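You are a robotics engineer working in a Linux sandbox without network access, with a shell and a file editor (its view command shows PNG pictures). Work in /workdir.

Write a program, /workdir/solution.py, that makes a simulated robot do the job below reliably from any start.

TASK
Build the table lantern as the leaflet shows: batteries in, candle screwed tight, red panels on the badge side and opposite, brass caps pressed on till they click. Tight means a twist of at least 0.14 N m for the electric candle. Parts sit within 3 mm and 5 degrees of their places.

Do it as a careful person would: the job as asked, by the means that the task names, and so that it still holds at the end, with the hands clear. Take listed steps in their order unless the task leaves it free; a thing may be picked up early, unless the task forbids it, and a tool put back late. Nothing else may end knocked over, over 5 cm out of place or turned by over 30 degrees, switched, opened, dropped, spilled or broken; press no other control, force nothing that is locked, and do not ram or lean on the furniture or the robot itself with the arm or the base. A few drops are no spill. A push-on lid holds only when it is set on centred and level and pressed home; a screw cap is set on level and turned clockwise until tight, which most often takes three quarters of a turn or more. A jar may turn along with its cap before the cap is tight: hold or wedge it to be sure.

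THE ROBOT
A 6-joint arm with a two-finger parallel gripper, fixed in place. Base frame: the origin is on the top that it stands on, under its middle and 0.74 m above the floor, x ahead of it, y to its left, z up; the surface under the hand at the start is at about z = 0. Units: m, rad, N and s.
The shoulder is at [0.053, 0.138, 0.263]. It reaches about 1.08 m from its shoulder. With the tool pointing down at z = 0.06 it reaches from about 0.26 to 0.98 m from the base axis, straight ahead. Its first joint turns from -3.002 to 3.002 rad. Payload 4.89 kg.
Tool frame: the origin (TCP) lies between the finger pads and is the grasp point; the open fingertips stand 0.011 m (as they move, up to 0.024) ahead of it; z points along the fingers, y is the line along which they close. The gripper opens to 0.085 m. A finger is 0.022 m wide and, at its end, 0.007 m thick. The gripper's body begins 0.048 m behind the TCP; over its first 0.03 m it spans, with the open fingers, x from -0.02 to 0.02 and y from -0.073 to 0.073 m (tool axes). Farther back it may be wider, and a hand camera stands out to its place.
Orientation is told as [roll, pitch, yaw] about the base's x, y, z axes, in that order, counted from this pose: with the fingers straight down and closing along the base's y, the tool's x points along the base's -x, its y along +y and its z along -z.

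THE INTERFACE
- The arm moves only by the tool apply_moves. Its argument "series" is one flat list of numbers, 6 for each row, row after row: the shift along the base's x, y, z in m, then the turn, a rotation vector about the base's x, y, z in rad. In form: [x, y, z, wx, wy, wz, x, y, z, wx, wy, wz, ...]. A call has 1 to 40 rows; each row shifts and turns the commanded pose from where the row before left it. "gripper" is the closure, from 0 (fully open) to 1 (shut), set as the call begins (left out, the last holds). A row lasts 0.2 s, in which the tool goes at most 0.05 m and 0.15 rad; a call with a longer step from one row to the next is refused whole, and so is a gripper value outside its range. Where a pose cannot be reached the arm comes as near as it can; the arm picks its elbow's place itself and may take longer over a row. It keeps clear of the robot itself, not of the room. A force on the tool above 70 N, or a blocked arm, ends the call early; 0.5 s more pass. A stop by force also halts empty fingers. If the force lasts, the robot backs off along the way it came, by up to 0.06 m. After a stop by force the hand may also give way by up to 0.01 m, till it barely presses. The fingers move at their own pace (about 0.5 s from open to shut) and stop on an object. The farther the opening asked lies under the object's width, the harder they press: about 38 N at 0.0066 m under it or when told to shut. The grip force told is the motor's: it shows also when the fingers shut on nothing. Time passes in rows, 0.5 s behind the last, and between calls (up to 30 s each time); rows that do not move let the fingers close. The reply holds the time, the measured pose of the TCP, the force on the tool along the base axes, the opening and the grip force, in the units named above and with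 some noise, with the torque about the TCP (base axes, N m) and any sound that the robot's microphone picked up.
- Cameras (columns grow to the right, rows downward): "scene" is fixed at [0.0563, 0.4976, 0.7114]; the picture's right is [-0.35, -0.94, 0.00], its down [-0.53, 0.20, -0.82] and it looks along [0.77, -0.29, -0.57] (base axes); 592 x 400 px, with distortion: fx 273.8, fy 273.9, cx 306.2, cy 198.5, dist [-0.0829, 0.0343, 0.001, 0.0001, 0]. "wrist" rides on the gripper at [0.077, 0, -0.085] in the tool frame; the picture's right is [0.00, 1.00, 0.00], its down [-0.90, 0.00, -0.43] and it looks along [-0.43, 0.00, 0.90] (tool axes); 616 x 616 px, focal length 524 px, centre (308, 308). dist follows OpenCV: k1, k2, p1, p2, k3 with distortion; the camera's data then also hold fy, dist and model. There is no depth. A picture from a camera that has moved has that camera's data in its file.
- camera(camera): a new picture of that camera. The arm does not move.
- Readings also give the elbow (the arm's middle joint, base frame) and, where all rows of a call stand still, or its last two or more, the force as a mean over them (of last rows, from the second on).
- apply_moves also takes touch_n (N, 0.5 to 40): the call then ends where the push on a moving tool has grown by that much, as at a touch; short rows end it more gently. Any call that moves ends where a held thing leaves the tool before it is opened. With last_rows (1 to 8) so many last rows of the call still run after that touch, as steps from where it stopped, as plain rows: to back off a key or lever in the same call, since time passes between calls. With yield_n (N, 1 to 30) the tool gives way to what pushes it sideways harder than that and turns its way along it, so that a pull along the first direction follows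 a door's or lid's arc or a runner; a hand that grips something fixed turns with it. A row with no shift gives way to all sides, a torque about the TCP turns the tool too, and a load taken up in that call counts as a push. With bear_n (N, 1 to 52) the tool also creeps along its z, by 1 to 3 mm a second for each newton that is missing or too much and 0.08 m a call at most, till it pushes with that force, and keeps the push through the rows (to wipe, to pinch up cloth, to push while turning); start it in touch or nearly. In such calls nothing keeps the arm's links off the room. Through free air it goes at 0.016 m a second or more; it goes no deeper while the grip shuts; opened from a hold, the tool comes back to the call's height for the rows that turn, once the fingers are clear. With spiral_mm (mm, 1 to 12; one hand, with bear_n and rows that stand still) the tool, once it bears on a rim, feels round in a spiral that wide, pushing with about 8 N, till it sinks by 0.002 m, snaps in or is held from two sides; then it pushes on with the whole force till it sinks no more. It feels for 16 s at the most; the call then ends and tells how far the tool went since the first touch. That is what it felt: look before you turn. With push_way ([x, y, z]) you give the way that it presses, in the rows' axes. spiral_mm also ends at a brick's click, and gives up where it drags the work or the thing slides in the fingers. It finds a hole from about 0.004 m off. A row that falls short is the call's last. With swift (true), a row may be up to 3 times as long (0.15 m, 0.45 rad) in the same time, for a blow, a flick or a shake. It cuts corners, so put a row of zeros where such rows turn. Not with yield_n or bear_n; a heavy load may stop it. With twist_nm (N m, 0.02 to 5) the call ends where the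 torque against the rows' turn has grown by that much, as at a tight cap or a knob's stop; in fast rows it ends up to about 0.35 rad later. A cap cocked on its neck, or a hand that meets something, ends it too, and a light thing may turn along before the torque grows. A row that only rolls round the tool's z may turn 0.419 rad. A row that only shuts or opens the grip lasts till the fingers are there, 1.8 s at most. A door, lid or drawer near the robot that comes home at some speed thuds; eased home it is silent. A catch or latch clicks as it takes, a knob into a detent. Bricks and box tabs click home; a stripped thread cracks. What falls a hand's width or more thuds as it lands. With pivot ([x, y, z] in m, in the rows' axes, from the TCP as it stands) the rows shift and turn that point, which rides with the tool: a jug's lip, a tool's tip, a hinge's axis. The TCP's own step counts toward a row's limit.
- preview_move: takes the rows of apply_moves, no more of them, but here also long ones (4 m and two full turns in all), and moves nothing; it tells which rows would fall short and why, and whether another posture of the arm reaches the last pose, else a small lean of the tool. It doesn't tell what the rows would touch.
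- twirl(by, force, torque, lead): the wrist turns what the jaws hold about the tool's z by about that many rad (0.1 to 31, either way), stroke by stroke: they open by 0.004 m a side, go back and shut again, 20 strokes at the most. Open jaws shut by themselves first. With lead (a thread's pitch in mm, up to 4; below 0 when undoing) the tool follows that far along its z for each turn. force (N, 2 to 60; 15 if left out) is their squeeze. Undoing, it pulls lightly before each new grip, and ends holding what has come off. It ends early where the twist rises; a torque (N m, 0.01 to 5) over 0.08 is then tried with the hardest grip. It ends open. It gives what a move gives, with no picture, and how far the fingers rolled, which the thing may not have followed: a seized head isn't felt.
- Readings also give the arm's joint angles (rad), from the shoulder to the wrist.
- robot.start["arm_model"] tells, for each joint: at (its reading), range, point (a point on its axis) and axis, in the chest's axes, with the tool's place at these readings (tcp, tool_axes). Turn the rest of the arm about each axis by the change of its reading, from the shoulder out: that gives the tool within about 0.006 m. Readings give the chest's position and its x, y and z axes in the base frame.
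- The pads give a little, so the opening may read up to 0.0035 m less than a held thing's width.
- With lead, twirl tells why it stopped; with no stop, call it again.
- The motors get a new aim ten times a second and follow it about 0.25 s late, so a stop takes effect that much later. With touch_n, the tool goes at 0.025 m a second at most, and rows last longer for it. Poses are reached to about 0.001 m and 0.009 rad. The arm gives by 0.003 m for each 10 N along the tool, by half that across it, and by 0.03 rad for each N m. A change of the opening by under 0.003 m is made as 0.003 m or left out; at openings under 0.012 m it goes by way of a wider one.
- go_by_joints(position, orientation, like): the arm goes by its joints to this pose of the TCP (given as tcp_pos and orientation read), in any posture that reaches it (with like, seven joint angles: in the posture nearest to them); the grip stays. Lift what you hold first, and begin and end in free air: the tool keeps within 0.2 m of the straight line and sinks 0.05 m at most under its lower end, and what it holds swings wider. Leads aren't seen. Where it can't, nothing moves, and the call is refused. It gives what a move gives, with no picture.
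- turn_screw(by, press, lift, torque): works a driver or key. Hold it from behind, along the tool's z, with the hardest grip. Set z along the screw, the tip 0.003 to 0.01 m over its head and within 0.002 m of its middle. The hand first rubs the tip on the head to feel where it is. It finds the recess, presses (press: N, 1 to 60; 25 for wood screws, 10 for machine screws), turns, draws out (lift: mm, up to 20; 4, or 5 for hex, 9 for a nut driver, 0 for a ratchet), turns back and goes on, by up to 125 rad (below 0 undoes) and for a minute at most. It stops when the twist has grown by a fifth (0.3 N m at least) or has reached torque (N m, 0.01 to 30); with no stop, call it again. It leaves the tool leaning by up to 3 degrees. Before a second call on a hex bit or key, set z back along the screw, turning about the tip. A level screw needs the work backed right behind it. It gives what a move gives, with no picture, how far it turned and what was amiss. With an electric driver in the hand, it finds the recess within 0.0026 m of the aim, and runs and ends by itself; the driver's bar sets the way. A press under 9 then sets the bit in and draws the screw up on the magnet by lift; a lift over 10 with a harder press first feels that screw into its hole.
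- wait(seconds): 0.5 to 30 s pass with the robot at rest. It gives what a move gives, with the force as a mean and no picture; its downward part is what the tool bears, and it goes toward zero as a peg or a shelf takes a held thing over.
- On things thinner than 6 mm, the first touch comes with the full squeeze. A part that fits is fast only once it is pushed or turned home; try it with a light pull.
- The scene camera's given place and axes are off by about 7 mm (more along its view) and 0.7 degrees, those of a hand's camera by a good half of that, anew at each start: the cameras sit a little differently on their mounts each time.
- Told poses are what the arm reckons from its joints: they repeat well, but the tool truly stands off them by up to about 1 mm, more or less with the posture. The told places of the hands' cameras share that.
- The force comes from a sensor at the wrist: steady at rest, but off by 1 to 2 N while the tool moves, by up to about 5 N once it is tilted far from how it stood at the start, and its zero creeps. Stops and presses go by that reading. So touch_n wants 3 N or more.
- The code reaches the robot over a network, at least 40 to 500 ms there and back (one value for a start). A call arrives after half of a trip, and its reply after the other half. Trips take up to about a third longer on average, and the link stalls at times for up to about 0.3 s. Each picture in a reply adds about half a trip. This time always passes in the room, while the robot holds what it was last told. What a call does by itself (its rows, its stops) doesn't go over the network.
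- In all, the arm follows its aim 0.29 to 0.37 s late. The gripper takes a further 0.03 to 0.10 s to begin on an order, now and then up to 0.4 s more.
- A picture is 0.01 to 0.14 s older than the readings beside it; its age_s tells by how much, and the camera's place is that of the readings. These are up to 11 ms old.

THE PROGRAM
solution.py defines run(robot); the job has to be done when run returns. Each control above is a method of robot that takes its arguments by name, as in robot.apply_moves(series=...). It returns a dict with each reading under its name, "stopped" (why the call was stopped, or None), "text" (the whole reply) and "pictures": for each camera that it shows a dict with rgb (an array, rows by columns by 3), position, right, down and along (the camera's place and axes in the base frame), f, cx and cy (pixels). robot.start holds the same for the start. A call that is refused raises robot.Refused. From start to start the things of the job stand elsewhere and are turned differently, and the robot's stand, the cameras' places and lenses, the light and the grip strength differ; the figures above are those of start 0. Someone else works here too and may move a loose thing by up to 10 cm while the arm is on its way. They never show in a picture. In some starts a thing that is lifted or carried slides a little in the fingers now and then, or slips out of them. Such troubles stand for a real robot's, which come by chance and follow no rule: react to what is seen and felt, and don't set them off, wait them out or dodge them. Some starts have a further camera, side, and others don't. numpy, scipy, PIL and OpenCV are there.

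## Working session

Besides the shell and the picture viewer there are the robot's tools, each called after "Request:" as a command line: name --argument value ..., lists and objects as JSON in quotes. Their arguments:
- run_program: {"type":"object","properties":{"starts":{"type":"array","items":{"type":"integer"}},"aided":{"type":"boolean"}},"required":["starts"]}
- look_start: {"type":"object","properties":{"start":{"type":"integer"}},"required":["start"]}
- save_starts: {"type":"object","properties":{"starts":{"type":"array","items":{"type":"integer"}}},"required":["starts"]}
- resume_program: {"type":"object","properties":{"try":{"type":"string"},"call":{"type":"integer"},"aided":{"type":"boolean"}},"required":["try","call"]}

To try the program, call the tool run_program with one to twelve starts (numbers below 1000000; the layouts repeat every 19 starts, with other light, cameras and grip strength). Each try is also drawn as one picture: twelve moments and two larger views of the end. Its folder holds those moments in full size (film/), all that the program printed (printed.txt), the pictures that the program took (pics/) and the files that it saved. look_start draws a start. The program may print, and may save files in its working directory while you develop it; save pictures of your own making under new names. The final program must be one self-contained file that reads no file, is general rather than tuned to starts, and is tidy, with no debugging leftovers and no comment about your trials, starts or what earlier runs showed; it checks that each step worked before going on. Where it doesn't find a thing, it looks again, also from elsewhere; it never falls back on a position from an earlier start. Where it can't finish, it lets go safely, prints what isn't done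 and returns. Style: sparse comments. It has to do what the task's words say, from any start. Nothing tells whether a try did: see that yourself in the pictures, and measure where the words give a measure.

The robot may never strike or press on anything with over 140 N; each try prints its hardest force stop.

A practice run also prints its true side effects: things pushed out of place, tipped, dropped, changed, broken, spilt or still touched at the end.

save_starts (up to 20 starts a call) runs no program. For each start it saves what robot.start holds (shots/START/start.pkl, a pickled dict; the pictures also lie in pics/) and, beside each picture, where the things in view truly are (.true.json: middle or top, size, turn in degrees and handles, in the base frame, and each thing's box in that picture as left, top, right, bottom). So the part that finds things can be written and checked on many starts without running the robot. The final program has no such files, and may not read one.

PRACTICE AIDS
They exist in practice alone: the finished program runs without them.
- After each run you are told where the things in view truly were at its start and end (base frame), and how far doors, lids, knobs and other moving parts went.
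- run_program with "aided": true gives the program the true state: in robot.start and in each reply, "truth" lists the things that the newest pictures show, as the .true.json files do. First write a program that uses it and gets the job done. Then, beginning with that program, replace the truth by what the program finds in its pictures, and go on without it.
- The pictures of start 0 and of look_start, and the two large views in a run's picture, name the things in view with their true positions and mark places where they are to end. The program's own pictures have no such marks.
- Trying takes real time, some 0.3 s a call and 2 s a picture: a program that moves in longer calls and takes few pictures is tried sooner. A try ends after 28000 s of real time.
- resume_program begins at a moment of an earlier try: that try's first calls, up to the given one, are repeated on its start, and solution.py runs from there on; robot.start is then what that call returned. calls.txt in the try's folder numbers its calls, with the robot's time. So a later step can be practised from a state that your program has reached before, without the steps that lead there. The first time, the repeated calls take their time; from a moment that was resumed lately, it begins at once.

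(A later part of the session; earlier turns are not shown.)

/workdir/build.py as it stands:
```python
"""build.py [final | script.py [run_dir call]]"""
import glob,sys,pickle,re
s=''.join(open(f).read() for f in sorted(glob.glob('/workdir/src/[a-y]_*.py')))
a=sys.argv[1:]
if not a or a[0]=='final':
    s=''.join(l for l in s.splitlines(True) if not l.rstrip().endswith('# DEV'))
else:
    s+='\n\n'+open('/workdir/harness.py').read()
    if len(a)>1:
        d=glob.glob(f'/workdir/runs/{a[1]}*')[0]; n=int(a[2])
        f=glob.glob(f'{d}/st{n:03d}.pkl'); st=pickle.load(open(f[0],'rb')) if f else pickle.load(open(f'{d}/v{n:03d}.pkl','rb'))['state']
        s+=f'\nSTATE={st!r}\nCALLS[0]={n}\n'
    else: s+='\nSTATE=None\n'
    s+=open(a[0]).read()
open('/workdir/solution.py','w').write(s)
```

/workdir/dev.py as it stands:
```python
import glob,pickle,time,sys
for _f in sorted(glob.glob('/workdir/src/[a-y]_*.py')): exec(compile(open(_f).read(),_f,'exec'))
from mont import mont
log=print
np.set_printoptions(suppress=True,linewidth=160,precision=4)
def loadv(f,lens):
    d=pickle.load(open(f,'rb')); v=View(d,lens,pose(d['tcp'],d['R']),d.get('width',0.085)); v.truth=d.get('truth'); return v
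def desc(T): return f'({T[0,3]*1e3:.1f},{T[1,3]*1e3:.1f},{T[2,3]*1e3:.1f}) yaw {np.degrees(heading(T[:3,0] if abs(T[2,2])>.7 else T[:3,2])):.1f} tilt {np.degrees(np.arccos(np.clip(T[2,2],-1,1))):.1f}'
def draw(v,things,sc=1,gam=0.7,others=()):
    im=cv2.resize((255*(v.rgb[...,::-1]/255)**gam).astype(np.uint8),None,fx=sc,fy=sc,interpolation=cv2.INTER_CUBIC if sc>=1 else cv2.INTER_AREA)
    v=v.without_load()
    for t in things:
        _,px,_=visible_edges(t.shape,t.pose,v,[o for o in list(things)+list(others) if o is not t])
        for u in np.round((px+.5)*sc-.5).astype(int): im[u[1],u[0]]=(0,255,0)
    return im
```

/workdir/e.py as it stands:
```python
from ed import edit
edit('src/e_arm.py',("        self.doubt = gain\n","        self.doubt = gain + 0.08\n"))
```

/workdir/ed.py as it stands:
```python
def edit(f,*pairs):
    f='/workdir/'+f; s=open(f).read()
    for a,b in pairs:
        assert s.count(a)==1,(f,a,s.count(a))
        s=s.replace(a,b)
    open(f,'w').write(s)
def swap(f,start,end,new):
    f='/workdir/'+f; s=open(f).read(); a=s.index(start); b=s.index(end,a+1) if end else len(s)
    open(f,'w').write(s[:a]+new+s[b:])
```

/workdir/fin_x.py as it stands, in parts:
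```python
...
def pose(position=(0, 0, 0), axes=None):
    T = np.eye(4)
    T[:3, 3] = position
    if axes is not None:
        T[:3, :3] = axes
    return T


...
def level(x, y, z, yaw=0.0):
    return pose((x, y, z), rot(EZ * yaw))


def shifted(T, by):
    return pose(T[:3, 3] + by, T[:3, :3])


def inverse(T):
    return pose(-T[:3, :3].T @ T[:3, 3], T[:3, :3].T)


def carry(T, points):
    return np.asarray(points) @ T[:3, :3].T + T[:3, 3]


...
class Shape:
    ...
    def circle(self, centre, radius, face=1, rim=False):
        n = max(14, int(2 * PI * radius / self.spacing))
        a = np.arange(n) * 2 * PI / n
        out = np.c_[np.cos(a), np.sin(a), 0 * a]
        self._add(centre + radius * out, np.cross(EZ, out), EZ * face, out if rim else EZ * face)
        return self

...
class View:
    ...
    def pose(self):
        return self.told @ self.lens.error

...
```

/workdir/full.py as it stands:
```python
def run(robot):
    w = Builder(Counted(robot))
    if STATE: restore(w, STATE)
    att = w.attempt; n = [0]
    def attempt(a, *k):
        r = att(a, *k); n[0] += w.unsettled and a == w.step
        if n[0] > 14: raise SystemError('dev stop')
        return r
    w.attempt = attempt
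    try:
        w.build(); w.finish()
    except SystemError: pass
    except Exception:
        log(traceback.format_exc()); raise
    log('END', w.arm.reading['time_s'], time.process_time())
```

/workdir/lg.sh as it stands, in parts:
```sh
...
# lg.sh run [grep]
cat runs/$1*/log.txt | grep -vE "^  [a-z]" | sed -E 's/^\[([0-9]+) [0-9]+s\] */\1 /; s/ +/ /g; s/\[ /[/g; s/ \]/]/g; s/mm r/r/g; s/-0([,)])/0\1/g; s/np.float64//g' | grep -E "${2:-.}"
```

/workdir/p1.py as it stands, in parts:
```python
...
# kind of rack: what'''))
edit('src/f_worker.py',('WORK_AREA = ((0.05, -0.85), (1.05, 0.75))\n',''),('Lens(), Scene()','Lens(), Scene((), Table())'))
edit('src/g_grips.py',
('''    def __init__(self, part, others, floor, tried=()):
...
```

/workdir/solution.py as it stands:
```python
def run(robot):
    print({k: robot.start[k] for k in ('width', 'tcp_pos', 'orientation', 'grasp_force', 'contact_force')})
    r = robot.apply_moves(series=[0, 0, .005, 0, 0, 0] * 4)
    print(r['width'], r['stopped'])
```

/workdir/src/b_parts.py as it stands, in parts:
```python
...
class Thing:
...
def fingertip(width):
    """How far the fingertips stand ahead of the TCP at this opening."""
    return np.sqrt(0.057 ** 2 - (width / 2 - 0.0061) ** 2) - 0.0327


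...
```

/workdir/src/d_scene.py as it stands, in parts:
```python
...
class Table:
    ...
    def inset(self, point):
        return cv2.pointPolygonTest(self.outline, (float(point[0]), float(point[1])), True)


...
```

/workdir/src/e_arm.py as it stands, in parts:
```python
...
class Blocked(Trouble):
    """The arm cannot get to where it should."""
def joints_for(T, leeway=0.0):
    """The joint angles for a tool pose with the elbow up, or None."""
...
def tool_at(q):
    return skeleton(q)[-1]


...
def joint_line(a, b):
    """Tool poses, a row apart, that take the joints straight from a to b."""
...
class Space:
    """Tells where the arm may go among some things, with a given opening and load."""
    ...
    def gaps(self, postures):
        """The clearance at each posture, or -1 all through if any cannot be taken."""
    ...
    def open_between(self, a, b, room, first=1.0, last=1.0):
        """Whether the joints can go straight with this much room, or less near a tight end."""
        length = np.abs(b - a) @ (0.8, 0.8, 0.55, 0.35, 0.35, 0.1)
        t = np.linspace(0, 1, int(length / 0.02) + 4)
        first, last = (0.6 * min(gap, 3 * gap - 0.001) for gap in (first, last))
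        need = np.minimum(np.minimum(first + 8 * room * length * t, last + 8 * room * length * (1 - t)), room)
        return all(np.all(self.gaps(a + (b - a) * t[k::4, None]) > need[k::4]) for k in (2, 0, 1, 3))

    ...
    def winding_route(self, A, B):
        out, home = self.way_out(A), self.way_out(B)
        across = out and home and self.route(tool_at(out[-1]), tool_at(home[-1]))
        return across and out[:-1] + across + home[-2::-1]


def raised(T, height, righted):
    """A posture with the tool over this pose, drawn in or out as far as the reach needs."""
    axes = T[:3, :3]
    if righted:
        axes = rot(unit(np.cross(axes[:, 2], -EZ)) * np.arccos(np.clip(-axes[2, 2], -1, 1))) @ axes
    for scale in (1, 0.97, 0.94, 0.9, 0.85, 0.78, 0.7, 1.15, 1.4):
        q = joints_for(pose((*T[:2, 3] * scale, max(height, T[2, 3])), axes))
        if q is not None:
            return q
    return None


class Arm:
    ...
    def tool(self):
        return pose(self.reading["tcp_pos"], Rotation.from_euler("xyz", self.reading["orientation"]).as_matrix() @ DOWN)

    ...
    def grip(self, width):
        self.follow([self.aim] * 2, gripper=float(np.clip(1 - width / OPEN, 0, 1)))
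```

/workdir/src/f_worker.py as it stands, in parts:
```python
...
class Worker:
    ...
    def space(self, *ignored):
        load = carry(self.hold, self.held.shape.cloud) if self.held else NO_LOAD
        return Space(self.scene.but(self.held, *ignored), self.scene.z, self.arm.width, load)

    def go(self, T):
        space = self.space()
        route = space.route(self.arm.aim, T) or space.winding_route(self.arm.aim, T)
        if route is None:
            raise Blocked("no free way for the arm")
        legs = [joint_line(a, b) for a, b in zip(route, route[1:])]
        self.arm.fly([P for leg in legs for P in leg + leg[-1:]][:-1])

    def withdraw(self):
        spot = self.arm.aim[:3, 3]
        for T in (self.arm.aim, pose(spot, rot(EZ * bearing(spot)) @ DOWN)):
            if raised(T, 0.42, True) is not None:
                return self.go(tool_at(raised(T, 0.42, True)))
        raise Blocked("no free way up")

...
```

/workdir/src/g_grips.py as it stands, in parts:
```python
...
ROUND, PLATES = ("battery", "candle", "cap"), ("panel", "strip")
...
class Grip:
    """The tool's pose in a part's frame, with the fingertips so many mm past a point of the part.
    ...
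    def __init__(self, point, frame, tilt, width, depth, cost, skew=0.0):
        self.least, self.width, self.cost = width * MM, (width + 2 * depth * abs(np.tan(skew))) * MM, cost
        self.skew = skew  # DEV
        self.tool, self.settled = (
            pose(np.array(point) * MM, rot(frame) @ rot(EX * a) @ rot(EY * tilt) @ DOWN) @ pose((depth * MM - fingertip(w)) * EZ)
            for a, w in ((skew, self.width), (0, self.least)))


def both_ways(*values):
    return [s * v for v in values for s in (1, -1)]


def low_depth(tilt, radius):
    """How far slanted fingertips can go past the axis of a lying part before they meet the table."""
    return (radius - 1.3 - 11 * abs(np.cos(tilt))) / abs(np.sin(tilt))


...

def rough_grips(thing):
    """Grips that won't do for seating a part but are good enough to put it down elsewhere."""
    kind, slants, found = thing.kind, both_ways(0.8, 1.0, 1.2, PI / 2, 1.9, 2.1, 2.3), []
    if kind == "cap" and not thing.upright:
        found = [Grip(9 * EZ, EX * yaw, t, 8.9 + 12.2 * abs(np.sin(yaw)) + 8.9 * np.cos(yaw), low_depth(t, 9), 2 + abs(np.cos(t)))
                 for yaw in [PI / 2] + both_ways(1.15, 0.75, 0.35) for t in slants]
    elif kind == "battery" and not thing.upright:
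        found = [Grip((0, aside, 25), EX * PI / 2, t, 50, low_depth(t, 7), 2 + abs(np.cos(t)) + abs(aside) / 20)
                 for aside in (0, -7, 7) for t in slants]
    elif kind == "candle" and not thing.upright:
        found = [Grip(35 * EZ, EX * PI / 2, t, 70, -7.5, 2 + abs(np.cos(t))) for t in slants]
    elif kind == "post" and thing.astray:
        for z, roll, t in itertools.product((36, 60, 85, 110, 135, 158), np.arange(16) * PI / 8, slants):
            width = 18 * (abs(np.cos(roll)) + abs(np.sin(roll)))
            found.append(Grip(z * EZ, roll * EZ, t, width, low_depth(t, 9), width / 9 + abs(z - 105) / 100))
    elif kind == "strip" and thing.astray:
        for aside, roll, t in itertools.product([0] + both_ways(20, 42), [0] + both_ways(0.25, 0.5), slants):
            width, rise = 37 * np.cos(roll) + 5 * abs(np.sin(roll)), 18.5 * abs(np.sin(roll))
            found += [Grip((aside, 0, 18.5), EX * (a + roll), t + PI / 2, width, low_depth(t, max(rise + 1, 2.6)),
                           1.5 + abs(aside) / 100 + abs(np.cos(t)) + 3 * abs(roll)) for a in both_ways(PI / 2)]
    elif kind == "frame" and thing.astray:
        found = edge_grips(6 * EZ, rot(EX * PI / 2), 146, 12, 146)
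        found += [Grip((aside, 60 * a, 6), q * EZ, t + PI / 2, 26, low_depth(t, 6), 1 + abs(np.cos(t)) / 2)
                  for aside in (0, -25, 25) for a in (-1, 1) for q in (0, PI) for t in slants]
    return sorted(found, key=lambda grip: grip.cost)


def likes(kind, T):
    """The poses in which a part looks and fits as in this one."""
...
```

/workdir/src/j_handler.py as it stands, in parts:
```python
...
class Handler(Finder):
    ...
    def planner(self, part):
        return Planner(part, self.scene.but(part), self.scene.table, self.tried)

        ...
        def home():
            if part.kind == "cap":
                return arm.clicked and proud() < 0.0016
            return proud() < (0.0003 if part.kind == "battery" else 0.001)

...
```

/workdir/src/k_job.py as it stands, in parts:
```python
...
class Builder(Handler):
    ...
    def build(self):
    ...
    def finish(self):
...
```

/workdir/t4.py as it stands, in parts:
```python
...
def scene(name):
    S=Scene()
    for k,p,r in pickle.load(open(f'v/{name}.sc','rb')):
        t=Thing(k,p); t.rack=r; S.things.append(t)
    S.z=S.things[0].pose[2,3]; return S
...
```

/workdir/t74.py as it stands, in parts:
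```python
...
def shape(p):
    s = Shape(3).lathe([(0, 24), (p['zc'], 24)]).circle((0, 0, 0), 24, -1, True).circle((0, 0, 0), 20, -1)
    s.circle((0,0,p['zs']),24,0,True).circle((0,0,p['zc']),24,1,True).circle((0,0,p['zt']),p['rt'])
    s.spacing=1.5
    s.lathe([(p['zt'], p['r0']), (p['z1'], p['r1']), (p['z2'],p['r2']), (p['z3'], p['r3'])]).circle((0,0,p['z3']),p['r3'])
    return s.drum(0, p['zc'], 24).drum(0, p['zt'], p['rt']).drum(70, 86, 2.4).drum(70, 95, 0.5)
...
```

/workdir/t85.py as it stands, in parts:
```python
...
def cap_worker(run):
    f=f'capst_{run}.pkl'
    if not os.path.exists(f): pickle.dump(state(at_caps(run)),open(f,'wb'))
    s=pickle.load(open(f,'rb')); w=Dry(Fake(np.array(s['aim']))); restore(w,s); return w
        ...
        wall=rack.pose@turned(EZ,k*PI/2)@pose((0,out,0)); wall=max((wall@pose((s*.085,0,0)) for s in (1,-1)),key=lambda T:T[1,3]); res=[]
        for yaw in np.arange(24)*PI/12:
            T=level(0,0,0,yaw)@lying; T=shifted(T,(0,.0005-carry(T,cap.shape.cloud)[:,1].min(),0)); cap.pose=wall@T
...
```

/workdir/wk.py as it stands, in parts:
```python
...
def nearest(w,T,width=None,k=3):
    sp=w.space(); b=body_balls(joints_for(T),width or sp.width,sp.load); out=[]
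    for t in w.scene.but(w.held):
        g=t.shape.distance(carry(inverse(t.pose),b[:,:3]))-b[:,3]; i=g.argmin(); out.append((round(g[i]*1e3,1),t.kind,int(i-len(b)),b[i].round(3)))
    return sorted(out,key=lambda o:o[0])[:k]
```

```bash
cd /workdir && python3 - <<'EOF'
from ed import edit
edit('src/g_grips.py',
("""            for a, w in ((skew, self.width), (0, self.least)))
""","""            for a, w in ((skew, self.width), (0, self.least)))

    def covers(self, *points):
        \"\"\"Whether these points of the part, in mm, lie well within the pads.\"\"\"
        x, _, z = carry(inverse(self.tool), np.multiply(points, MM)).T
        return np.all((np.abs(x) < 0.0085) & (z < fingertip(self.width) - 0.003))
"""),
("""        found = [Grip(9 * EZ, EX * yaw, t, 8.9 + 12.2 * abs(np.sin(yaw)) + 8.9 * np.cos(yaw), low_depth(t, 9), 2 + abs(np.cos(t)))
                 for yaw in [PI / 2] + both_ways(1.15, 0.75, 0.35) for t in slants]
    elif kind == "battery" and not thing.upright:
        found = [Grip((0, aside, 25), EX * PI / 2, t, 50, low_depth(t, 7), 2 + abs(np.cos(t)) + abs(aside) / 20)
                 for aside in (0, -7, 7) for t in slants]
""","""        for yaw in [PI / 2] + both_ways(1.2, 0.95, 0.7, 0.4):
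            dome = 12.2 * EZ + 8.9 * np.sign(yaw) * rot(EX * yaw) @ EY
            found += pinches(dome, -8.9 * np.sign(yaw) * (yaw < PI / 2) * EY, yaw, 9, slants)
    elif kind == "battery" and not thing.upright:
        found = pinches(50 * EZ, np.zeros(3), PI / 2, 7, slants)
"""),
("""def rough_grips(thing):
""","""def pinches(a, b, yaw, radius, slants):
    \"\"\"Grips that meet a lying round part at two points, closing at this angle to its cross section.\"\"\"
    _, across, along = rot(EX * yaw).T
    width, offset = abs((a - b) @ across), abs((a - b) @ along)
    found = [Grip((a + b) / 2 + aside * along, EX * yaw, t, width, low_depth(t, radius),
                  2 + abs(np.cos(t)) + (abs(aside) + offset) / 20) for aside in [0] + both_ways(3.5, 7) for t in slants]
    return [grip for grip in found if grip.covers(a, b)]


def rough_grips(thing):
"""))
EOF
python3 t85.py 053_start179; python3 -c "
from dev import *
for k in ('cap','battery'): print(len(rough_grips(Thing(k,RESTS[k][1]))))"
```

```text
(570.1,19.7,19.5) yaw 90.0 tilt 0.0 2.2/23 2.0/24 2.0/24 2.4/24 2.4/22 1.3/18 1.3/18 1.3/18 2.4/24 2.4/24 2.4/24 2.4/23 2.4/21 -- 2.4/24 -- 2.6/22 1.8/18 0.8/18 2.6/22 2.2/24 2.2/24 2.2/21 2.2/21 2.9
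(610.1,19.7,19.5) yaw -90.0 tilt 0.0 2.4/21 2.4/23 2.4/24 2.4/24 2.4/24 1.9/18 1.3/18 1.3/18 2.4/22 2.4/24 2.0/24 2.0/24 2.2/23 2.2/21 2.2/21 2.2/24 2.2/24 1.1/18 0.8/18 1.1/18 2.6/22 -- 2.4/24 -- 0.7
248
22
```

```bash
cd /workdir && sed -i 's/for yaw in np.arange(24)\*PI\/12:/for yaw in np.arange(72)*PI\/36:/; s/res.append(f.{m.grip.cost:.1f}\/{m.grip.width\*1e3:.0f}. if m else .--.)/res+=[] if m else [round(np.degrees(yaw))]/' t85.py && python3 t85.py 053_start179; cp src/g_grips.py /tmp/g.py; sed -i 's/both_ways(1.2, 0.95, 0.7, 0.4)/both_ways(1.35, 1.1, 0.85, 0.6, 0.35)/; s/np.abs(x) < 0.0085/np.abs(x) < 0.0095/' src/g_grips.py; python3 t85.py 053_start179
```

```text
(570.1,19.7,19.5) yaw 90.0 tilt 0.0 170 190 195 200 205 225 235 3.1
(610.1,19.7,19.5) yaw -90.0 tilt 0.0 305 315 335 340 345 350 355 0.7
(570.1,19.7,19.5) yaw 90.0 tilt 0.0 115 190 195 200 3.2
Still running in the background as job /tmp/bash_jobs.1000/1848d57fb801 (pid 12466).
```

```bash
cd /workdir && tail -2 /tmp/bash_jobs.1000/1848d57fb801/stdout; grep -n "def frame_shape" -A14 src/b_parts.py; grep -n "def between" -A8 src/a_geom.py; grep -n "^class Thing" -A32 src/d_scene.py src/c_vision.py src/b_parts.py
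```

```text
(570.1,19.7,19.5) yaw 90.0 tilt 0.0 115 190 195 200 3.2
(610.1,19.7,19.5) yaw -90.0 tilt 0.0 65 340 345 350 355 0.8
17:def frame_shape():
18-    s = Shape().solid((-48, -7, 39), (48, 7, 51)).solid((-47, -6, 0), (47, 6, 12))
19-    s.patch((0, 0, 12), 73 * EX, 73 * EY).patch((0, 0, 0), 73 * EY, 73 * EX)
20-    for a in (-1, 1):
21-        s.patch((0, 26.5 * a, 12), 47 * EX, 20.5 * EY).patch((0, 26.5 * a, 0), 20.5 * EY, 47 * EX)
22-        s.solid((42 * a - 5, -6, 12), (42 * a + 5, 6, 40))
23-        s.solid((60 * a - 13, -73, 0), (60 * a + 13, 73, 12)).solid((-73, 60 * a - 13, 0), (73, 60 * a + 13, 12))
24-    for a, b in CORNERS:
25-        s.circle((58 * a, 58 * b, 12), 4.5)
26-    return s
27-
28-
29-def post_shape():
30-    """The grooves open toward +x and +y."""
31-    s = Shape(2.5).lathe([(171, 3.9), (191.8, 3.9), (194, 1.9)]).circle((0, 0, 194), 1.9)
80:def between(A, B, steps):
81-    turn = rotvec(B[:3, :3] @ A[:3, :3].T)
82-    return [pose(A[:3, 3] + (B[:3, 3] - A[:3, 3]) * t, rot(turn * t) @ A[:3, :3])
83-            for t in np.arange(1, steps + 1) / steps]
84-
85-
86-# ---------------------------------------------------------------- shapes
87-
88-class Shape:
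src/b_parts.py:117:class Thing:
src/b_parts.py-118-    def __init__(self, kind, place):
src/b_parts.py-119-        self.kind, self.shape, self.pose = kind, SHAPES[kind], place
src/b_parts.py-120-        self.seat = None
src/b_parts.py-121-        self.red = self.secured = self.astray = False
src/b_parts.py-122-
src/b_parts.py-123-    @property
src/b_parts.py-124-    def way_up(self):
src/b_parts.py-125-        return self.pose[:3, 2] if self.upright else EZ
src/b_parts.py-126-
src/b_parts.py-127-    @property
src/b_parts.py-128-    def centre(self):
src/b_parts.py-129-        return carry(self.pose, np.mean(self.shape.bounds, axis=0))
src/b_parts.py-130-
src/b_parts.py-131-    @property
src/b_parts.py-132-    def upright(self):
src/b_parts.py-133-        return self.pose[2, 2] > 0.9
src/b_parts.py-134-
src/b_parts.py-135-
src/b_parts.py-136-def fingertip(width):
src/b_parts.py-137-    """How far the fingertips stand ahead of the TCP at this opening."""
src/b_parts.py-138-    return np.sqrt(0.057 ** 2 - (width / 2 - 0.0061) ** 2) - 0.0327
src/b_parts.py-139-
src/b_parts.py-140-
src/b_parts.py-141-@functools.cache
src/b_parts.py-142-def hand_shape(width):
src/b_parts.py-143-    """What the fingers hide from the camera at an opening given in mm."""
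src/b_parts.py-144-    s, tip = Shape(), fingertip(width * MM) / MM
src/b_parts.py-145-    for side in (-1, 1):
src/b_parts.py-146-        for x, inner, outer, back, front in ((11, 1, 7, 38, 0), (12, 3, 14, 45, 7), (19, 1, 32, 90, 40)):
src/b_parts.py-147-            y = sorted((side * (width / 2 + inner), side * (width / 2 + outer)))
src/b_parts.py-148-            s.solid((-x, y[0], tip - back), (x, y[1], tip - front))
src/b_parts.py-149-    return s
```

```bash
cd /workdir && cat > t86.py <<'EOF'
from t85 import *
w=cap_worker('053_start179'); w.scene.things=[t for t in w.scene.things if t.kind not in('cap','leaflet')]
cap=Thing('cap',pose()); w.scene.things.append(cap)
lying=RESTS['cap'][1]
for wall,yaws in ((level(.5701,.0197,w.scene.z,PI/2),(115,190,200)),(level(.6101,.0197,w.scene.z,-PI/2),(65,340,355))):
  for yaw in yaws:
   for gap in (.0005,.0015,.003):
    T=level(0,0,0,np.radians(yaw))@lying; T=shifted(T,(0,gap-carry(T,cap.shape.cloud)[:,1].min(),0)); cap.pose=wall@T
    p=w.planner(cap); t=time.time(); ms=[m for m in map(p.taking_here,p.grips+p.rough) if m]
    print(yaw,gap,len(p.rough),[(round(m.grip.cost,2),round(m.cost,2),round(m.tool[2,2],2)) for m in ms][:4],round(time.time()-t,1),flush=True)
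EOF
timeout 300 python3 t86.py | sed 's/np.float64//g'
```

```text
115 0.0005 300 [] 0.8
115 0.0015 300 [((2.43), (2.9), (-1.0)), ((2.6), (3.14), (-1.0)), ((2.6), (3.06), (-1.0))] 0.8
115 0.003 300 [((2.42), (3.15), (-1.0)), ((2.42), (2.91), (-1.0)), ((2.43), (2.75), (-1.0)), ((2.6), (2.99), (-1.0))] 0.8
190 0.0005 300 [] 0.7
190 0.0015 300 [((2.35), (2.86), (-1.0)), ((2.35), (2.86), (-1.0))] 0.7
190 0.003 300 [((2.35), (2.71), (-1.0)), ((2.35), (2.71), (-1.0))] 0.7
200 0.0005 300 [] 0.7
200 0.0015 300 [] 0.7
200 0.003 300 [((2.47), (2.9), (-1.0))] 0.7
65 0.0005 300 [] 0.7
65 0.0015 300 [((2.43), (2.93), (-1.0)), ((2.43), (2.89), (-1.0)), ((2.6), (3.05), (-1.0))] 0.8
65 0.003 300 [((2.42), (2.9), (-1.0)), ((2.42), (2.9), (-1.0)), ((2.43), (2.78), (-1.0)), ((2.43), (2.74), (-1.0))] 0.8
340 0.0005 300 [] 0.7
340 0.0015 300 [] 0.7
340 0.003 300 [((2.47), (2.97), (-1.0)), ((2.47), (2.9), (-1.0))] 0.7
355 0.0005 300 [] 0.7
355 0.0015 300 [] 0.7
355 0.003 300 [] 0.7
```

```bash
cd /workdir && cat > t87.py <<'EOF'
from t85 import *
w=cap_worker('053_start179'); w.scene.things=[t for t in w.scene.things if t.kind not in('cap','leaflet')]
cap=Thing('cap',pose()); w.scene.things.append(cap)
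lying=RESTS['cap'][1]
wall=level(.6101,.0197,w.scene.z,-PI/2)
for yaw in (355,345):
    T=level(0,0,0,np.radians(yaw))@lying; T=shifted(T,(0,.0005-carry(T,cap.shape.cloud)[:,1].min(),0)); cap.pose=wall@T
    p=w.planner(cap); out=[]
    for g in p.rough:
        for P in likes('cap',cap.pose):
            tool=P@g.tool
            if tool[2,2]<-.9 and joints_for(tool) is not None: out.append((nearest(w,tool,g.width+.009,2),round(g.cost,2),round(g.width*1e3,1),tool[:3,3].round(4),tool[:3,2].round(2)))
    for o in sorted(out,key=lambda o:-o[0][0][0])[:5]: print(yaw,o)
EOF
timeout 300 python3 t87.py | sed 's/np.float64//g; s/array//g'
```

```text
355 ([((-3.8), 'post rack', -183, ([ 0.606, -0.016,  0.033,  0.   ])), ((4.6), 'cap', -132, ([0.632, 0.027, 0.029, 0.003]))], (2.48), (22.8), ([0.6265, 0.0079, 0.0449]), ([-0., -0., -1.]))
355 ([((-4.7), 'post rack', -190, ([ 0.61 , -0.012,  0.044,  0.005])), ((4.7), 'cap', -123, ([0.632, 0.027, 0.027, 0.003]))], (2.97), (22.8), ([0.6238, 0.0088, 0.0471]), ([ 0.31, -0.1 , -0.95]))
355 ([((-5.5), 'post rack', -200, ([0.61 , 0.033, 0.044, 0.005])), ((4.7), 'cap', -245, ([0.61 , 0.028, 0.029, 0.003]))], (2.48), (22.8), ([0.6197, 0.0101, 0.0449]), ([-0., -0., -1.]))
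355 ([((-5.5), 'post rack', -93, ([0.61 , 0.033, 0.044, 0.005])), ((4.7), 'cap', -116, ([0.61 , 0.028, 0.029, 0.003]))], (2.48), (22.8), ([0.6197, 0.0101, 0.0449]), ([ 0., -0., -1.]))
355 ([((-6.3), 'post rack', -190, ([ 0.607, -0.011,  0.044,  0.005])), ((4.6), 'cap', -131, ([0.632, 0.026, 0.028, 0.003]))], (2.8), (22.8), ([0.6204, 0.0099, 0.0471]), ([ 0.31, -0.1 , -0.95]))
345 ([((-2.5), 'post rack', -200, ([0.613, 0.035, 0.044, 0.005])), ((4.6), 'cap', -245, ([0.613, 0.03 , 0.029, 0.003]))], (2.47), (23.8), ([0.6245, 0.0121, 0.0448]), ([-0., -0., -1.]))
345 ([((-2.5), 'post rack', -93, ([0.613, 0.035, 0.044, 0.005])), ((4.6), 'cap', -116, ([0.613, 0.03 , 0.029, 0.003]))], (2.47), (23.8), ([0.6245, 0.0121, 0.0448]), ([ 0., -0., -1.]))
345 ([((-3.3), 'post rack', -88, ([ 0.607, -0.018,  0.033,  0.   ])), ((4.7), 'cap', -245, ([0.613, 0.03 , 0.029, 0.003]))], (2.48), (22.8), ([0.62  , 0.0104, 0.0449]), ([-0., -0., -1.]))
345 ([((-3.3), 'post rack', -183, ([ 0.607, -0.018,  0.033,  0.   ])), ((4.7), 'cap', -116, ([0.613, 0.03 , 0.029, 0.003]))], (2.48), (22.8), ([0.62  , 0.0104, 0.0449]), ([ 0., -0., -1.]))
345 ([((-6.0), 'post rack', -200, ([0.609, 0.034, 0.044, 0.005])), ((4.7), 'cap', -237, ([0.613, 0.03 , 0.029, 0.003]))], (2.29), (23.8), ([0.621 , 0.0113, 0.0448]), ([-0., -0., -1.]))
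```

```bash
cd /workdir && python3 - <<'EOF'
from ed import edit
edit('src/g_grips.py',
("for yaw in [PI / 2] + both_ways(1.35, 1.1, 0.85, 0.6, 0.35):","for yaw in both_ways(PI / 2, 1.35, 1.1, 0.85, 0.6, 0.35):"),
("(yaw < PI / 2)","(abs(yaw) < PI / 2)"),
("found = pinches(50 * EZ, np.zeros(3), PI / 2, 7, slants)","found = [grip for yaw in both_ways(PI / 2) for grip in pinches(50 * EZ, np.zeros(3), yaw, 7, slants)]"),
("found = [Grip(35 * EZ, EX * PI / 2, t, 70, -7.5, 2 + abs(np.cos(t))) for t in slants]","found = [Grip(35 * EZ, EX * yaw, t, 70, -7.5, 2 + abs(np.cos(t))) for yaw in both_ways(PI / 2) for t in slants]"),
("""(abs(aside) + offset) / 20) for aside in [0] + both_ways(3.5, 7) for t""","""(abs(aside) + offset) / 20) for aside in [0] + both_ways(3, 6, 8.5) for t"""))
edit('src/f_worker.py',
("""            raise Blocked("no free way for the arm")
        legs =""","""            raise Blocked("no free way for the arm")
        if self.held and self.held.kind in ROUND:
            route = space.improved(route, self.peril)
        legs ="""),
("""    def withdraw(self):""","""    def peril(self, route):
        \"\"\"Grows with a route's length, and more where it leads high along the table's edge or over the lantern's opening.\"\"\"
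        spots = np.array([T[:3, 3] for a, b in zip(route, route[1:]) for T in joint_line(a, b)])
        insets = np.maximum([self.scene.table.inset(spot) for spot in spots], 0)
        risks = 0.03 + 0.5 * np.exp(-insets / (0.01 + 0.2 * np.abs(spots[:, 2] - self.scene.z)))
        for frame in self.scene.all("frame"):
            risks += 0.5 * frame.secured * (np.abs(carry(inverse(frame.pose), spots)[:, :2]).max(1) < 0.055)
        return risks.sum()

    def withdraw(self):"""))
edit('src/e_arm.py',
("""        return across and out[:-1] + across + home[-2::-1]
""","""        return across and out[:-1] + across + home[-2::-1]

    def improved(self, route, cost):
        \"\"\"The route after random trials of other stops, each kept if the way stays free and costs less.\"\"\"
        chance, least = np.random.default_rng(0), cost(route)
        for _ in range(400):
            i, j = np.sort(chance.choice(len(route), 2, replace=False))
            via = joints_for(shifted(tool_at(route[i] + chance.beta(0.6, 0.6) * (route[j] - route[i])), chance.normal(0, 0.08, 3)))
            trial = route[:i + 1] + [via] + route[j:]
            if via is not None and cost(trial) < 0.95 * least:
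                if all(self.open_between(q, via, 0.02, self.gaps([q])[0]) for q in (route[i], route[j])):
                    route, least = trial, cost(trial)
        return route
"""))
EOF
timeout 300 python3 t86.py | sed 's/np.float64//g' | grep "0.0005"; cat > t88.py <<'EOF'
from t85 import *
out=[]
imp=Space.improved
def f(s,route,cost):
    t=time.time(); r=imp(s,route,cost); out.append((route,r)); print(f'  {cost(route):.1f}->{cost(r):.1f} n{len(r)} {time.time()-t:.1f}s',end='',flush=True); return r
ims=[]
for run in sys.argv[1:]:
    Space.improved=lambda s,r,c:r
    w=cap_worker(run); Space.improved=f; out.clear(); print(run,end=''); w.build(); w.finish()
    im=np.full((620,420,3),255,np.uint8); px=lambda p:(int((p[0]-.15)*480),int((.45-p[1])*480))
    cv2.polylines(im,[np.array([px(p) for p in w.scene.table.outline])],True,(0,0,0))
    for t in w.scene.things:
        for p in carry(t.pose,t.shape.cloud): cv2.circle(im,px(p),0,(150,150,150))
    for pair in out:
        for r,c in zip(pair,((0,0,255),(0,160,0))):
            for a,b in zip(r,r[1:]):
                for T in joint_line(a,b): cv2.circle(im,px(T[:3,3]),int(1+T[2,3]*14),c,1)
    ims.append(im)
cv2.imwrite('v/a.png',np.hstack(ims))
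EOF
timeout 500 python3 t88.py 053_start180 025_start40 053_start179
```

```text
115 0.0005 464 [((2.55), (2.87), (-1.0))] 1.2
190 0.0005 464 [((2.42), (2.89), (-1.0)), ((2.42), (2.89), (-1.0)), ((2.42), (2.89), (-1.0)), ((2.42), (2.89), (-1.0))] 1.1
200 0.0005 464 [] 1.1
65 0.0005 464 [((2.55), (2.91), (-1.0)), ((2.55), (2.87), (-1.0))] 1.2
340 0.0005 464 [] 1.0
355 0.0005 464 [((2.3), (2.78), (-1.0)), ((2.3), (2.78), (-1.0)), ((2.42), (2.66), (-1.0)), ((2.42), (2.66), (-1.0))] 1.1
053_start180  12.3->1.1 n6 2.1s  6.0->1.5 n5 2.7s  4.2->1.3 n5 2.3s  0.8->0.8 n2 0.8s  3.6->0.9 n5 2.5sthe lantern is built
025_start40  2.3->0.7 n5 1.9s  4.8->1.6 n5 2.0s  1.8->1.1 n3 1.8s  2.5->1.0 n5 2.3sthe lantern is built
053_start179  11.7->1.0 n5 2.5s  4.0->0.8 n5 2.1s  3.6->1.4 n4 1.9s  2.3->1.3 n4 1.6sthe lantern is built
```

View /workdir/v/a.png

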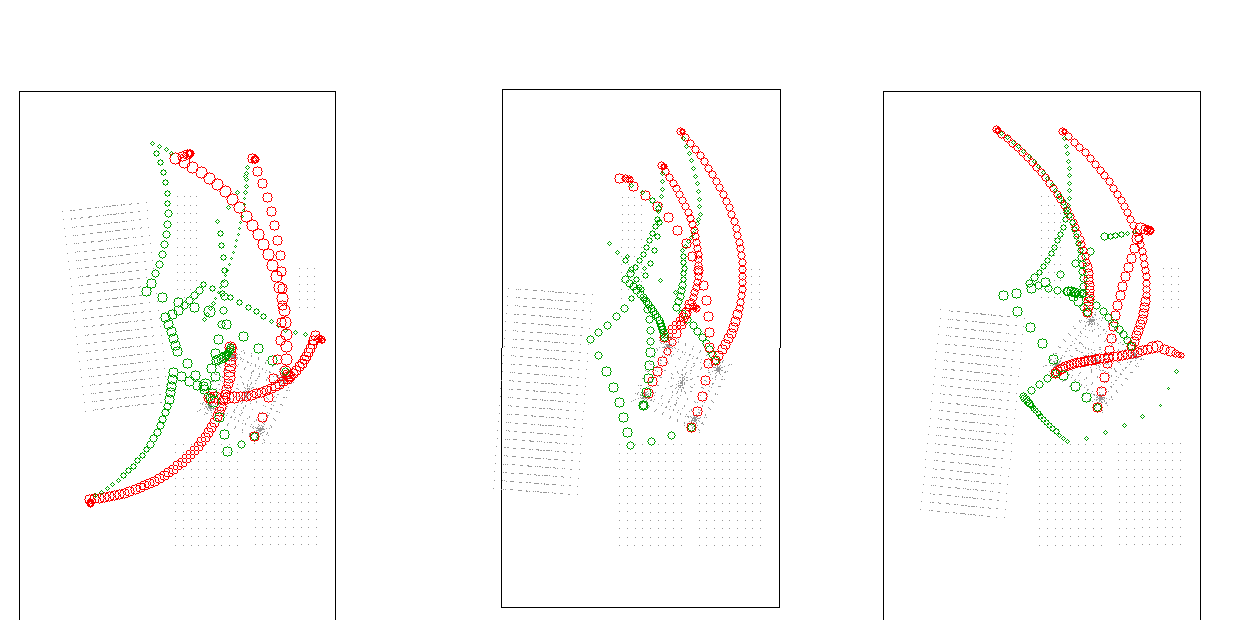

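```bash
cd /workdir && python3 - <<'EOF'
from ed import edit
edit('src/f_worker.py',
("""        \"\"\"Grows with a route's length, and more where it leads high along the table's edge or over the lantern's opening.\"\"\"
""","""        \"\"\"A route's cost for a part that rolls: its length, and more high by the table's edge or over lantern or leaflet.\"\"\"
"""),
("""        for frame in self.scene.all("frame"):
            risks += 0.5 * frame.secured * (np.abs(carry(inverse(frame.pose), spots)[:, :2]).max(1) < 0.055)
""","""        for thing in self.scene.all("leaflet") + [frame for frame in self.scene.all("frame") if frame.seat]:
            local, (low, high) = carry(inverse(thing.pose), spots), thing.shape.bounds
            risks += 0.3 * ((low < local) & (local < high))[:, :2].all(1)
"""))
edit('src/e_arm.py',("self.open_between(q, via, 0.02, ","self.open_between(q, via, 0.025, "))
EOF
timeout 500 python3 t88.py 053_start180 025_start40 053_start179; python3 build.py full.py
```

```text
053_start180  11.8->1.4 n5 2.3s  7.3->1.7 n4 2.6s  5.7->1.5 n5 2.2s  0.8->0.8 n2 0.8s  3.0->2.2 n5 3.1sthe lantern is built
025_start40  2.6->0.8 n5 1.5s  5.4->2.9 n5 2.5s  2.4->1.5 n5 1.9s  2.7->2.2 n5 1.9sthe lantern is built
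053_start179  9.8->2.8 n5 2.3s  3.5->1.4 n5 2.6s  4.2->1.9 n5 2.3s  2.3->1.3 n4 1.7sthe lantern is built
```

Request:
run_program --starts '[1034,1035,1028]' --aided true

```text
start 1034: the program ran to its end; ended at 1349 s after 481 calls; force stops 0; side effects: none; picture: runs/094_start1034/film.png
truly, at the start (base frame, m): lantern base middle [0.683, -0.299, 0.048], turned 142.0 degrees; lantern battery middle [0.844, -0.232, 0.045], turned -56.0 degrees; lantern battery middle [0.881, -0.187, 0.045], turned 140.0 degrees; grooved post middle [0.59, -0.148, 0.122], turned 90.0 degrees; grooved post middle [0.59, -0.092, 0.122], turned 180.0 degrees; grooved post middle [0.59, -0.038, 0.122], turned 90.0 degrees; grooved post middle [0.59, 0.017, 0.122], turned 0.0 degrees; red paper panel middle [0.63, -0.665, 0.08], turned 180.0 degrees; lattice strip middle [0.795, -0.662, 0.043], turned 180.0 degrees; blue paper panel middle [0.63, -0.61, 0.08], turned -180.0 degrees; lattice strip middle [0.795, -0.607, 0.043], turned 180.0 degrees; red paper panel middle [0.63, -0.555, 0.08], turned 180.0 degrees; lattice strip middle [0.795, -0.552, 0.043], turned 180.0 degrees; blue paper panel middle [0.63, -0.495, 0.08], turned -180.0 degrees; lattice strip middle [0.795, -0.497, 0.043], turned 180.0 degrees; lantern top frame middle [0.744, 0.11, 0.045], turned -12.0 degrees
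truly, at the end (base frame, m): lantern base middle [0.676, -0.292, 0.048], turned 144.0 degrees; grooved post middle [0.689, -0.373, 0.131], turned 54.0 degrees; grooved post middle [0.757, -0.28, 0.131], turned 144.0 degrees; grooved post middle [0.664, -0.211, 0.131], turned -126.0 degrees; grooved post middle [0.595, -0.305, 0.131], turned -36.0 degrees; red paper panel middle [0.711, -0.245, 0.111], turned -36.0 degrees; lattice strip middle [0.629, -0.258, 0.186], turned -126.0 degrees; blue paper panel middle [0.723, -0.327, 0.111], turned 54.0 degrees; lattice strip middle [0.723, -0.326, 0.186], turned 54.0 degrees; red paper panel middle [0.642, -0.339, 0.111], turned -36.0 degrees; lattice strip middle [0.71, -0.245, 0.186], turned -36.0 degrees; blue paper panel middle [0.629, -0.258, 0.111], turned -126.0 degrees; lattice strip middle [0.642, -0.339, 0.186], turned -36.0 degrees; lantern top frame middle [0.676, -0.292, 0.23], turned -36.0 degrees; electric candle middle [0.676, -0.292, 0.103], turned -102.0 degrees; corner cap middle [0.664, -0.211, 0.228], turned 130.0 degrees
setback: the lantern does not show where it was
the lantern is built

start 1035: the program ran to its end; ended at 1285 s after 514 calls; force stops 0; side effects: none; picture: runs/094_start1035/film.png
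truly, at the start (base frame, m): lantern base middle [0.664, -0.369, 0.048], turned -115.0 degrees; lantern battery middle [0.821, -0.441, 0.045], turned -14.0 degrees; lantern battery middle [0.8, 0.044, 0.045], turned -24.0 degrees; grooved post middle [0.54, -0.148, 0.122], turned 90.0 degrees; grooved post middle [0.54, -0.092, 0.122], turned 180.0 degrees; grooved post middle [0.54, -0.038, 0.122], turned 90.0 degrees; grooved post middle [0.54, 0.017, 0.122], turned 0.0 degrees; red paper panel middle [0.58, -0.665, 0.08], turned 180.0 degrees; lattice strip middle [0.745, -0.663, 0.043], turned 180.0 degrees; blue paper panel middle [0.58, -0.61, 0.08], turned -180.0 degrees; lattice strip middle [0.745, -0.608, 0.043], turned 180.0 degrees; red paper panel middle [0.58, -0.555, 0.08], turned 180.0 degrees; lattice strip middle [0.745, -0.553, 0.043], turned 180.0 degrees; blue paper panel middle [0.58, -0.495, 0.08], turned -180.0 degrees; lattice strip middle [0.745, -0.498, 0.043], turned 180.0 degrees; lantern top frame middle [0.673, 0.035, 0.045], turned 81.0 degrees
truly, at the end (base frame, m): lantern base middle [0.664, -0.369, 0.048], turned -115.0 degrees; lantern battery middle [0.66, -0.376, 0.08], turned -129.0 degrees; lantern battery middle [0.668, -0.361, 0.081], turned -128.0 degrees; grooved post middle [0.692, -0.446, 0.131], turned 65.0 degrees; grooved post middle [0.741, -0.341, 0.131], turned 155.0 degrees; grooved post middle [0.587, -0.397, 0.131], turned -25.0 degrees; grooved post middle [0.636, -0.291, 0.131], turned -115.0 degrees; red paper panel middle [0.717, -0.393, 0.111], turned 65.0 degrees; lattice strip middle [0.611, -0.344, 0.186], turned -115.0 degrees; blue paper panel middle [0.639, -0.421, 0.111], turned -25.0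 degrees; lattice strip middle [0.717, -0.393, 0.186], turned 65.0 degrees; red paper panel middle [0.611, -0.344, 0.111], turned -115.0 degrees; lattice strip middle [0.639, -0.421, 0.186], turned -25.0 degrees; blue paper panel middle [0.688, -0.316, 0.111], turned -25.0 degrees; lattice strip middle [0.688, -0.316, 0.186], turned -25.0 degrees; lantern top frame middle [0.664, -0.368, 0.23], turned 65.0 degrees
setback: stopped in row 13: the held thing left the tool; the commanded pose is now the measured one
setback: the post slipped out of the fingers
setback: the fingers missed the frame
setback: stopped in row 7: the held thing left the tool; the commanded pose is now the measured one
setback: the cap slipped out of the fingers
the lantern is built

start 1028: the program ran to its end; ended at 1293 s after 479 calls; force stops 0; side effects: none; picture: runs/094_start1028/film.png
truly, at the start (base frame, m): lantern base middle [0.694, -0.346, 0.048], turned -115.0 degrees; lantern battery middle [0.67, -0.207, 0.045], turned 152.0 degrees; lantern battery middle [0.805, -0.176, 0.045], turned -50.0 degrees; grooved post middle [0.59, -0.148, 0.122], turned 90.0 degrees; grooved post middle [0.59, -0.092, 0.122], turned 180.0 degrees; grooved post middle [0.59, -0.038, 0.122], turned 90.0 degrees; grooved post middle [0.59, 0.017, 0.122], turned 0.0 degrees; red paper panel middle [0.63, -0.665, 0.08], turned 180.0 degrees; lattice strip middle [0.795, -0.663, 0.043], turned 180.0 degrees; blue paper panel middle [0.63, -0.61, 0.08], turned -180.0 degrees; lattice strip middle [0.795, -0.608, 0.043], turned 180.0 degrees; red paper panel middle [0.63, -0.555, 0.08], turned 180.0 degrees; lattice strip middle [0.795, -0.553, 0.043], turned 180.0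 degrees; blue paper panel middle [0.63, -0.495, 0.08], turned -180.0 degrees; lattice strip middle [0.795, -0.498, 0.043], turned 180.0 degrees; lantern top frame middle [0.811, 0.104, 0.045], turned 74.0 degrees
truly, at the end (base frame, m): lantern base middle [0.694, -0.346, 0.048], turned -114.0 degrees; grooved post middle [0.723, -0.423, 0.131], turned 65.0 degrees; grooved post middle [0.771, -0.317, 0.131], turned 156.0 degrees; grooved post middle [0.617, -0.375, 0.131], turned -24.0 degrees; grooved post middle [0.665, -0.269, 0.131], turned -114.0 degrees; red paper panel middle [0.747, -0.37, 0.111], turned 66.0 degrees; lattice strip middle [0.641, -0.322, 0.186], turned -114.0 degrees; blue paper panel middle [0.67, -0.399, 0.111], turned -24.0 degrees; lattice strip middle [0.747, -0.37, 0.186], turned 66.0 degrees; red paper panel middle [0.641, -0.322, 0.111], turned -114.0 degrees; lattice strip middle [0.67, -0.399, 0.186], turned -24.0 degrees; blue paper panel middle [0.718, -0.293, 0.111], turned -24.0 degrees; lattice strip middle [0.718, -0.293, 0.186], turned -24.0 degrees; lantern top frame middle [0.694, -0.346, 0.23], turned -114.0 degrees; electric candle middle [0.694, -0.346, 0.103], turned 59.0 degrees; corner cap middle [0.771, -0.317, 0.228], turned 95.0 degrees
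setback: the battery slipped out of the fingers
setback: the cap has shifted
the lantern is built
```

```bash
cd /workdir && grep -B14 -A6 "SETBACK the lantern" runs/094_start1034/log.txt | cut -c1-170; echo; grep -B4 -A8 "missed the frame" runs/094_start1035/log.txt | cut -c1-170; echo; grep -h "TAKE cap" -A2 runs/094_start1034/log.txt | grep -v confirm | cut -c1-150 | head -24
```

```text
[152 468s]     push [0.03 0.03 1.1 ] [-1.5  1.9  5.6]
[153 469s]     push [ 0.63 -0.47  0.9 ] [-2.   1.5 11.2]
[154 471s]     push [ 0.93 -0.87  0.8 ] [-0.9  1.1 15.1]
[155 472s]     push [ 0.53 -0.77 -0.2 ] [-0.8  0.  18.2]
[156 474s]   pressed True 0.0895
[157 476s] TAKE candle (723.4,-150.8,44.2) yaw 39.3 tilt 90.0 0.0333 [-0.18  1.12  0.89  1.46  2.13  2.44]
[160 481s]   confirm d(0.0,-0.1,0.4)mm r(0,0,0) 0.703 219
[162 485s]   gripped 0.048 d(-0.3,-0.5,-0.7)mm r(-3,1,1) [-2.1  2.2  3.1] 44.9
[163 488s] PUT 2 [-0.89  0.8   1.41  1.77  0.88  0.92]
[166 501s]   hold d(-0.2,0.3,0.4)mm r(3,-1,3) 0.827 120
[166 502s]   lantern d(-0.3,-0.3,-0.0)mm r(0,0,0) 0.812 107
[167 504s]   lower d(-0.5,-0.4,12.8)mm r(0,-3,-3) [-0.4 -1.6  0.3]
[168 528s]   spiral d(-4.7,-8.0,-0.7)mm r(2,3,-5) [-3.3 -4.4  1.1]
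[173 537s]   lantern d(0.3,-2.4,-0.1)mm r(0,0,32) 0.257 438
[173 537s] SETBACK the lantern does not show where it was
[175 539s] find lantern (676.7,-292.6,20.2) yaw 143.8 tilt 0.0 0.811 451
[177 543s] find lantern (676.6,-292.4,20.2) yaw 143.8 tilt 0.0 0.786 902
[180 547s]   lantern d(-0.0,-0.1,-0.2)mm r(0,0,0) 0.797 437
[180 547s]   candle d(0.2,0.0,-0.8)mm r(1,-0,-0) 0.738 226
[182 552s]   gripped 0.048 d(0.2,0.1,-1.2)mm r(-5,-2,2) [-1.8  0.9  3.3] 45.2
[183 561s] SCREW 5.55 0.01 [-0.4 -0.2  1.7]

[359 914s]   seen d(-1.5,-1.5,0.0)mm r(0,0,-2) 0.747 212
[359 915s] TAKE frame (672.9,34.7,19.7) yaw 81.2 tilt 0.0 0 [-0.16  0.61  1.82  2.43  1.57 -1.58]
[362 918s]   confirm d(-0.1,0.2,0.0)mm r(0,0,-0) 0.825 214
[364 921s]   gripped 0 d(-0.7,0.5,-0.6)mm r(4,4,2) [ 0.5 -0.3  0.9] 28.7
[366 923s] SETBACK the fingers missed the frame
[371 928s]   slots [(0.0, 0)]
[371 930s] search frame ['(661.9,-40.0,19.9) yaw -99.1 tilt 0.2']
[371 930s] TAKE frame (661.9,-40.0,19.9) yaw -99.1 tilt 0.2 0.003 [-0.29  0.6   1.85  2.45  1.57  1.44]
[374 934s]   confirm d(0.4,0.4,-0.4)mm r(4,2,1) 0.791 213
[376 937s]   gripped 0.0135 d(0.7,0.2,-0.9)mm r(3,3,-0) [-0.1  0.6  4. ] 36.1
[377 939s] PUT 15 [-0.74  0.55  1.34  1.9   1.57  1.27]
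[380 945s]   true [0.8 0.6 0. ] tilt 0
[380 945s]   hold d(0.3,-0.1,-0.1)mm r(-1,3,0) 0.742 144

[63 231s] TAKE cap (545.9,-5.4,29.2) yaw 55.3 tilt 90.0 2.54 [-0.36  0.52  2.43  3.24  1.42 -0.45]
[68 243s]   gripped 0.024 d(-0.0,-0.1,0.1)mm r(1,-4,-5) [0.2 0.3 0.9] 45.1
--
[74 266s] TAKE cap (631.7,8.9,29.2) yaw 126.8 tilt 90.0 3.18 [-0.16  0.69  1.69  2.07  1.68  2.83]
[79 278s]   gripped 0.024 d(0.3,0.1,0.1)mm r(-0,4,-1) [-1.1  0.1 -0.4] 45.2
--
[86 310s] TAKE cap (499.8,-156.5,29.2) yaw 174.0 tilt 90.0 2.48 [-0.56  0.53  2.48  3.36  1.71 -2.77]
[91 321s]   gripped 0.024 d(0.1,-0.5,0.0)mm r(-2,-1,-2) [-0.6  0.3  2. ] 44.5
--
[389 1052s] TAKE cap (861.0,-275.3,29.2) yaw -75.0 tilt 90.0 0.612 [-0.54  1.2   0.68  1.76  1.45 -2.38]
[394 1061s]   gripped 0.018 d(-0.4,-0.3,0.2)mm r(-1,-2,-4) [-1.7 -0.6  0.2] 44.7
--
[412 1124s] TAKE cap (761.0,-35.2,29.2) yaw 30.0 tilt 90.0 0.474 [-0.15  0.96  1.15  1.82  1.8   2.5 ]
[417 1133s]   gripped 0.0171 d(-0.3,-0.2,-1.0)mm r(-2,-3,1) [-2.9  0.6 -0.2] 45.1
--
[434 1191s] TAKE cap (604.8,161.0,29.2) yaw 60.0 tilt 90.0 0.503 [0.19 0.7  1.7  2.15 1.85 2.32]
[439 1201s]   gripped 0.0171 d(0.2,-0.9,-0.7)mm r(1,-2,4) [-2.6  0.8 -0.3] 44.4
--
[457 1263s] TAKE cap (464.8,161.0,29.2) yaw 60.0 tilt 90.0 0.52 [0.31 0.58 1.96 2.1  1.94 2.49]
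[463 1273s]   gripped 0.0171 d(0.0,0.4,-0.3)mm r(-1,-1,1) [-1.9  1.  -0.4] 44.6
```

```bash
cd /workdir && python3 build.py final && cp solution.py fin_095.py && rm -rf src_bak_095 && cp -r src src_bak_095 && wc -l solution.py
```

```text
2833 solution.py
```

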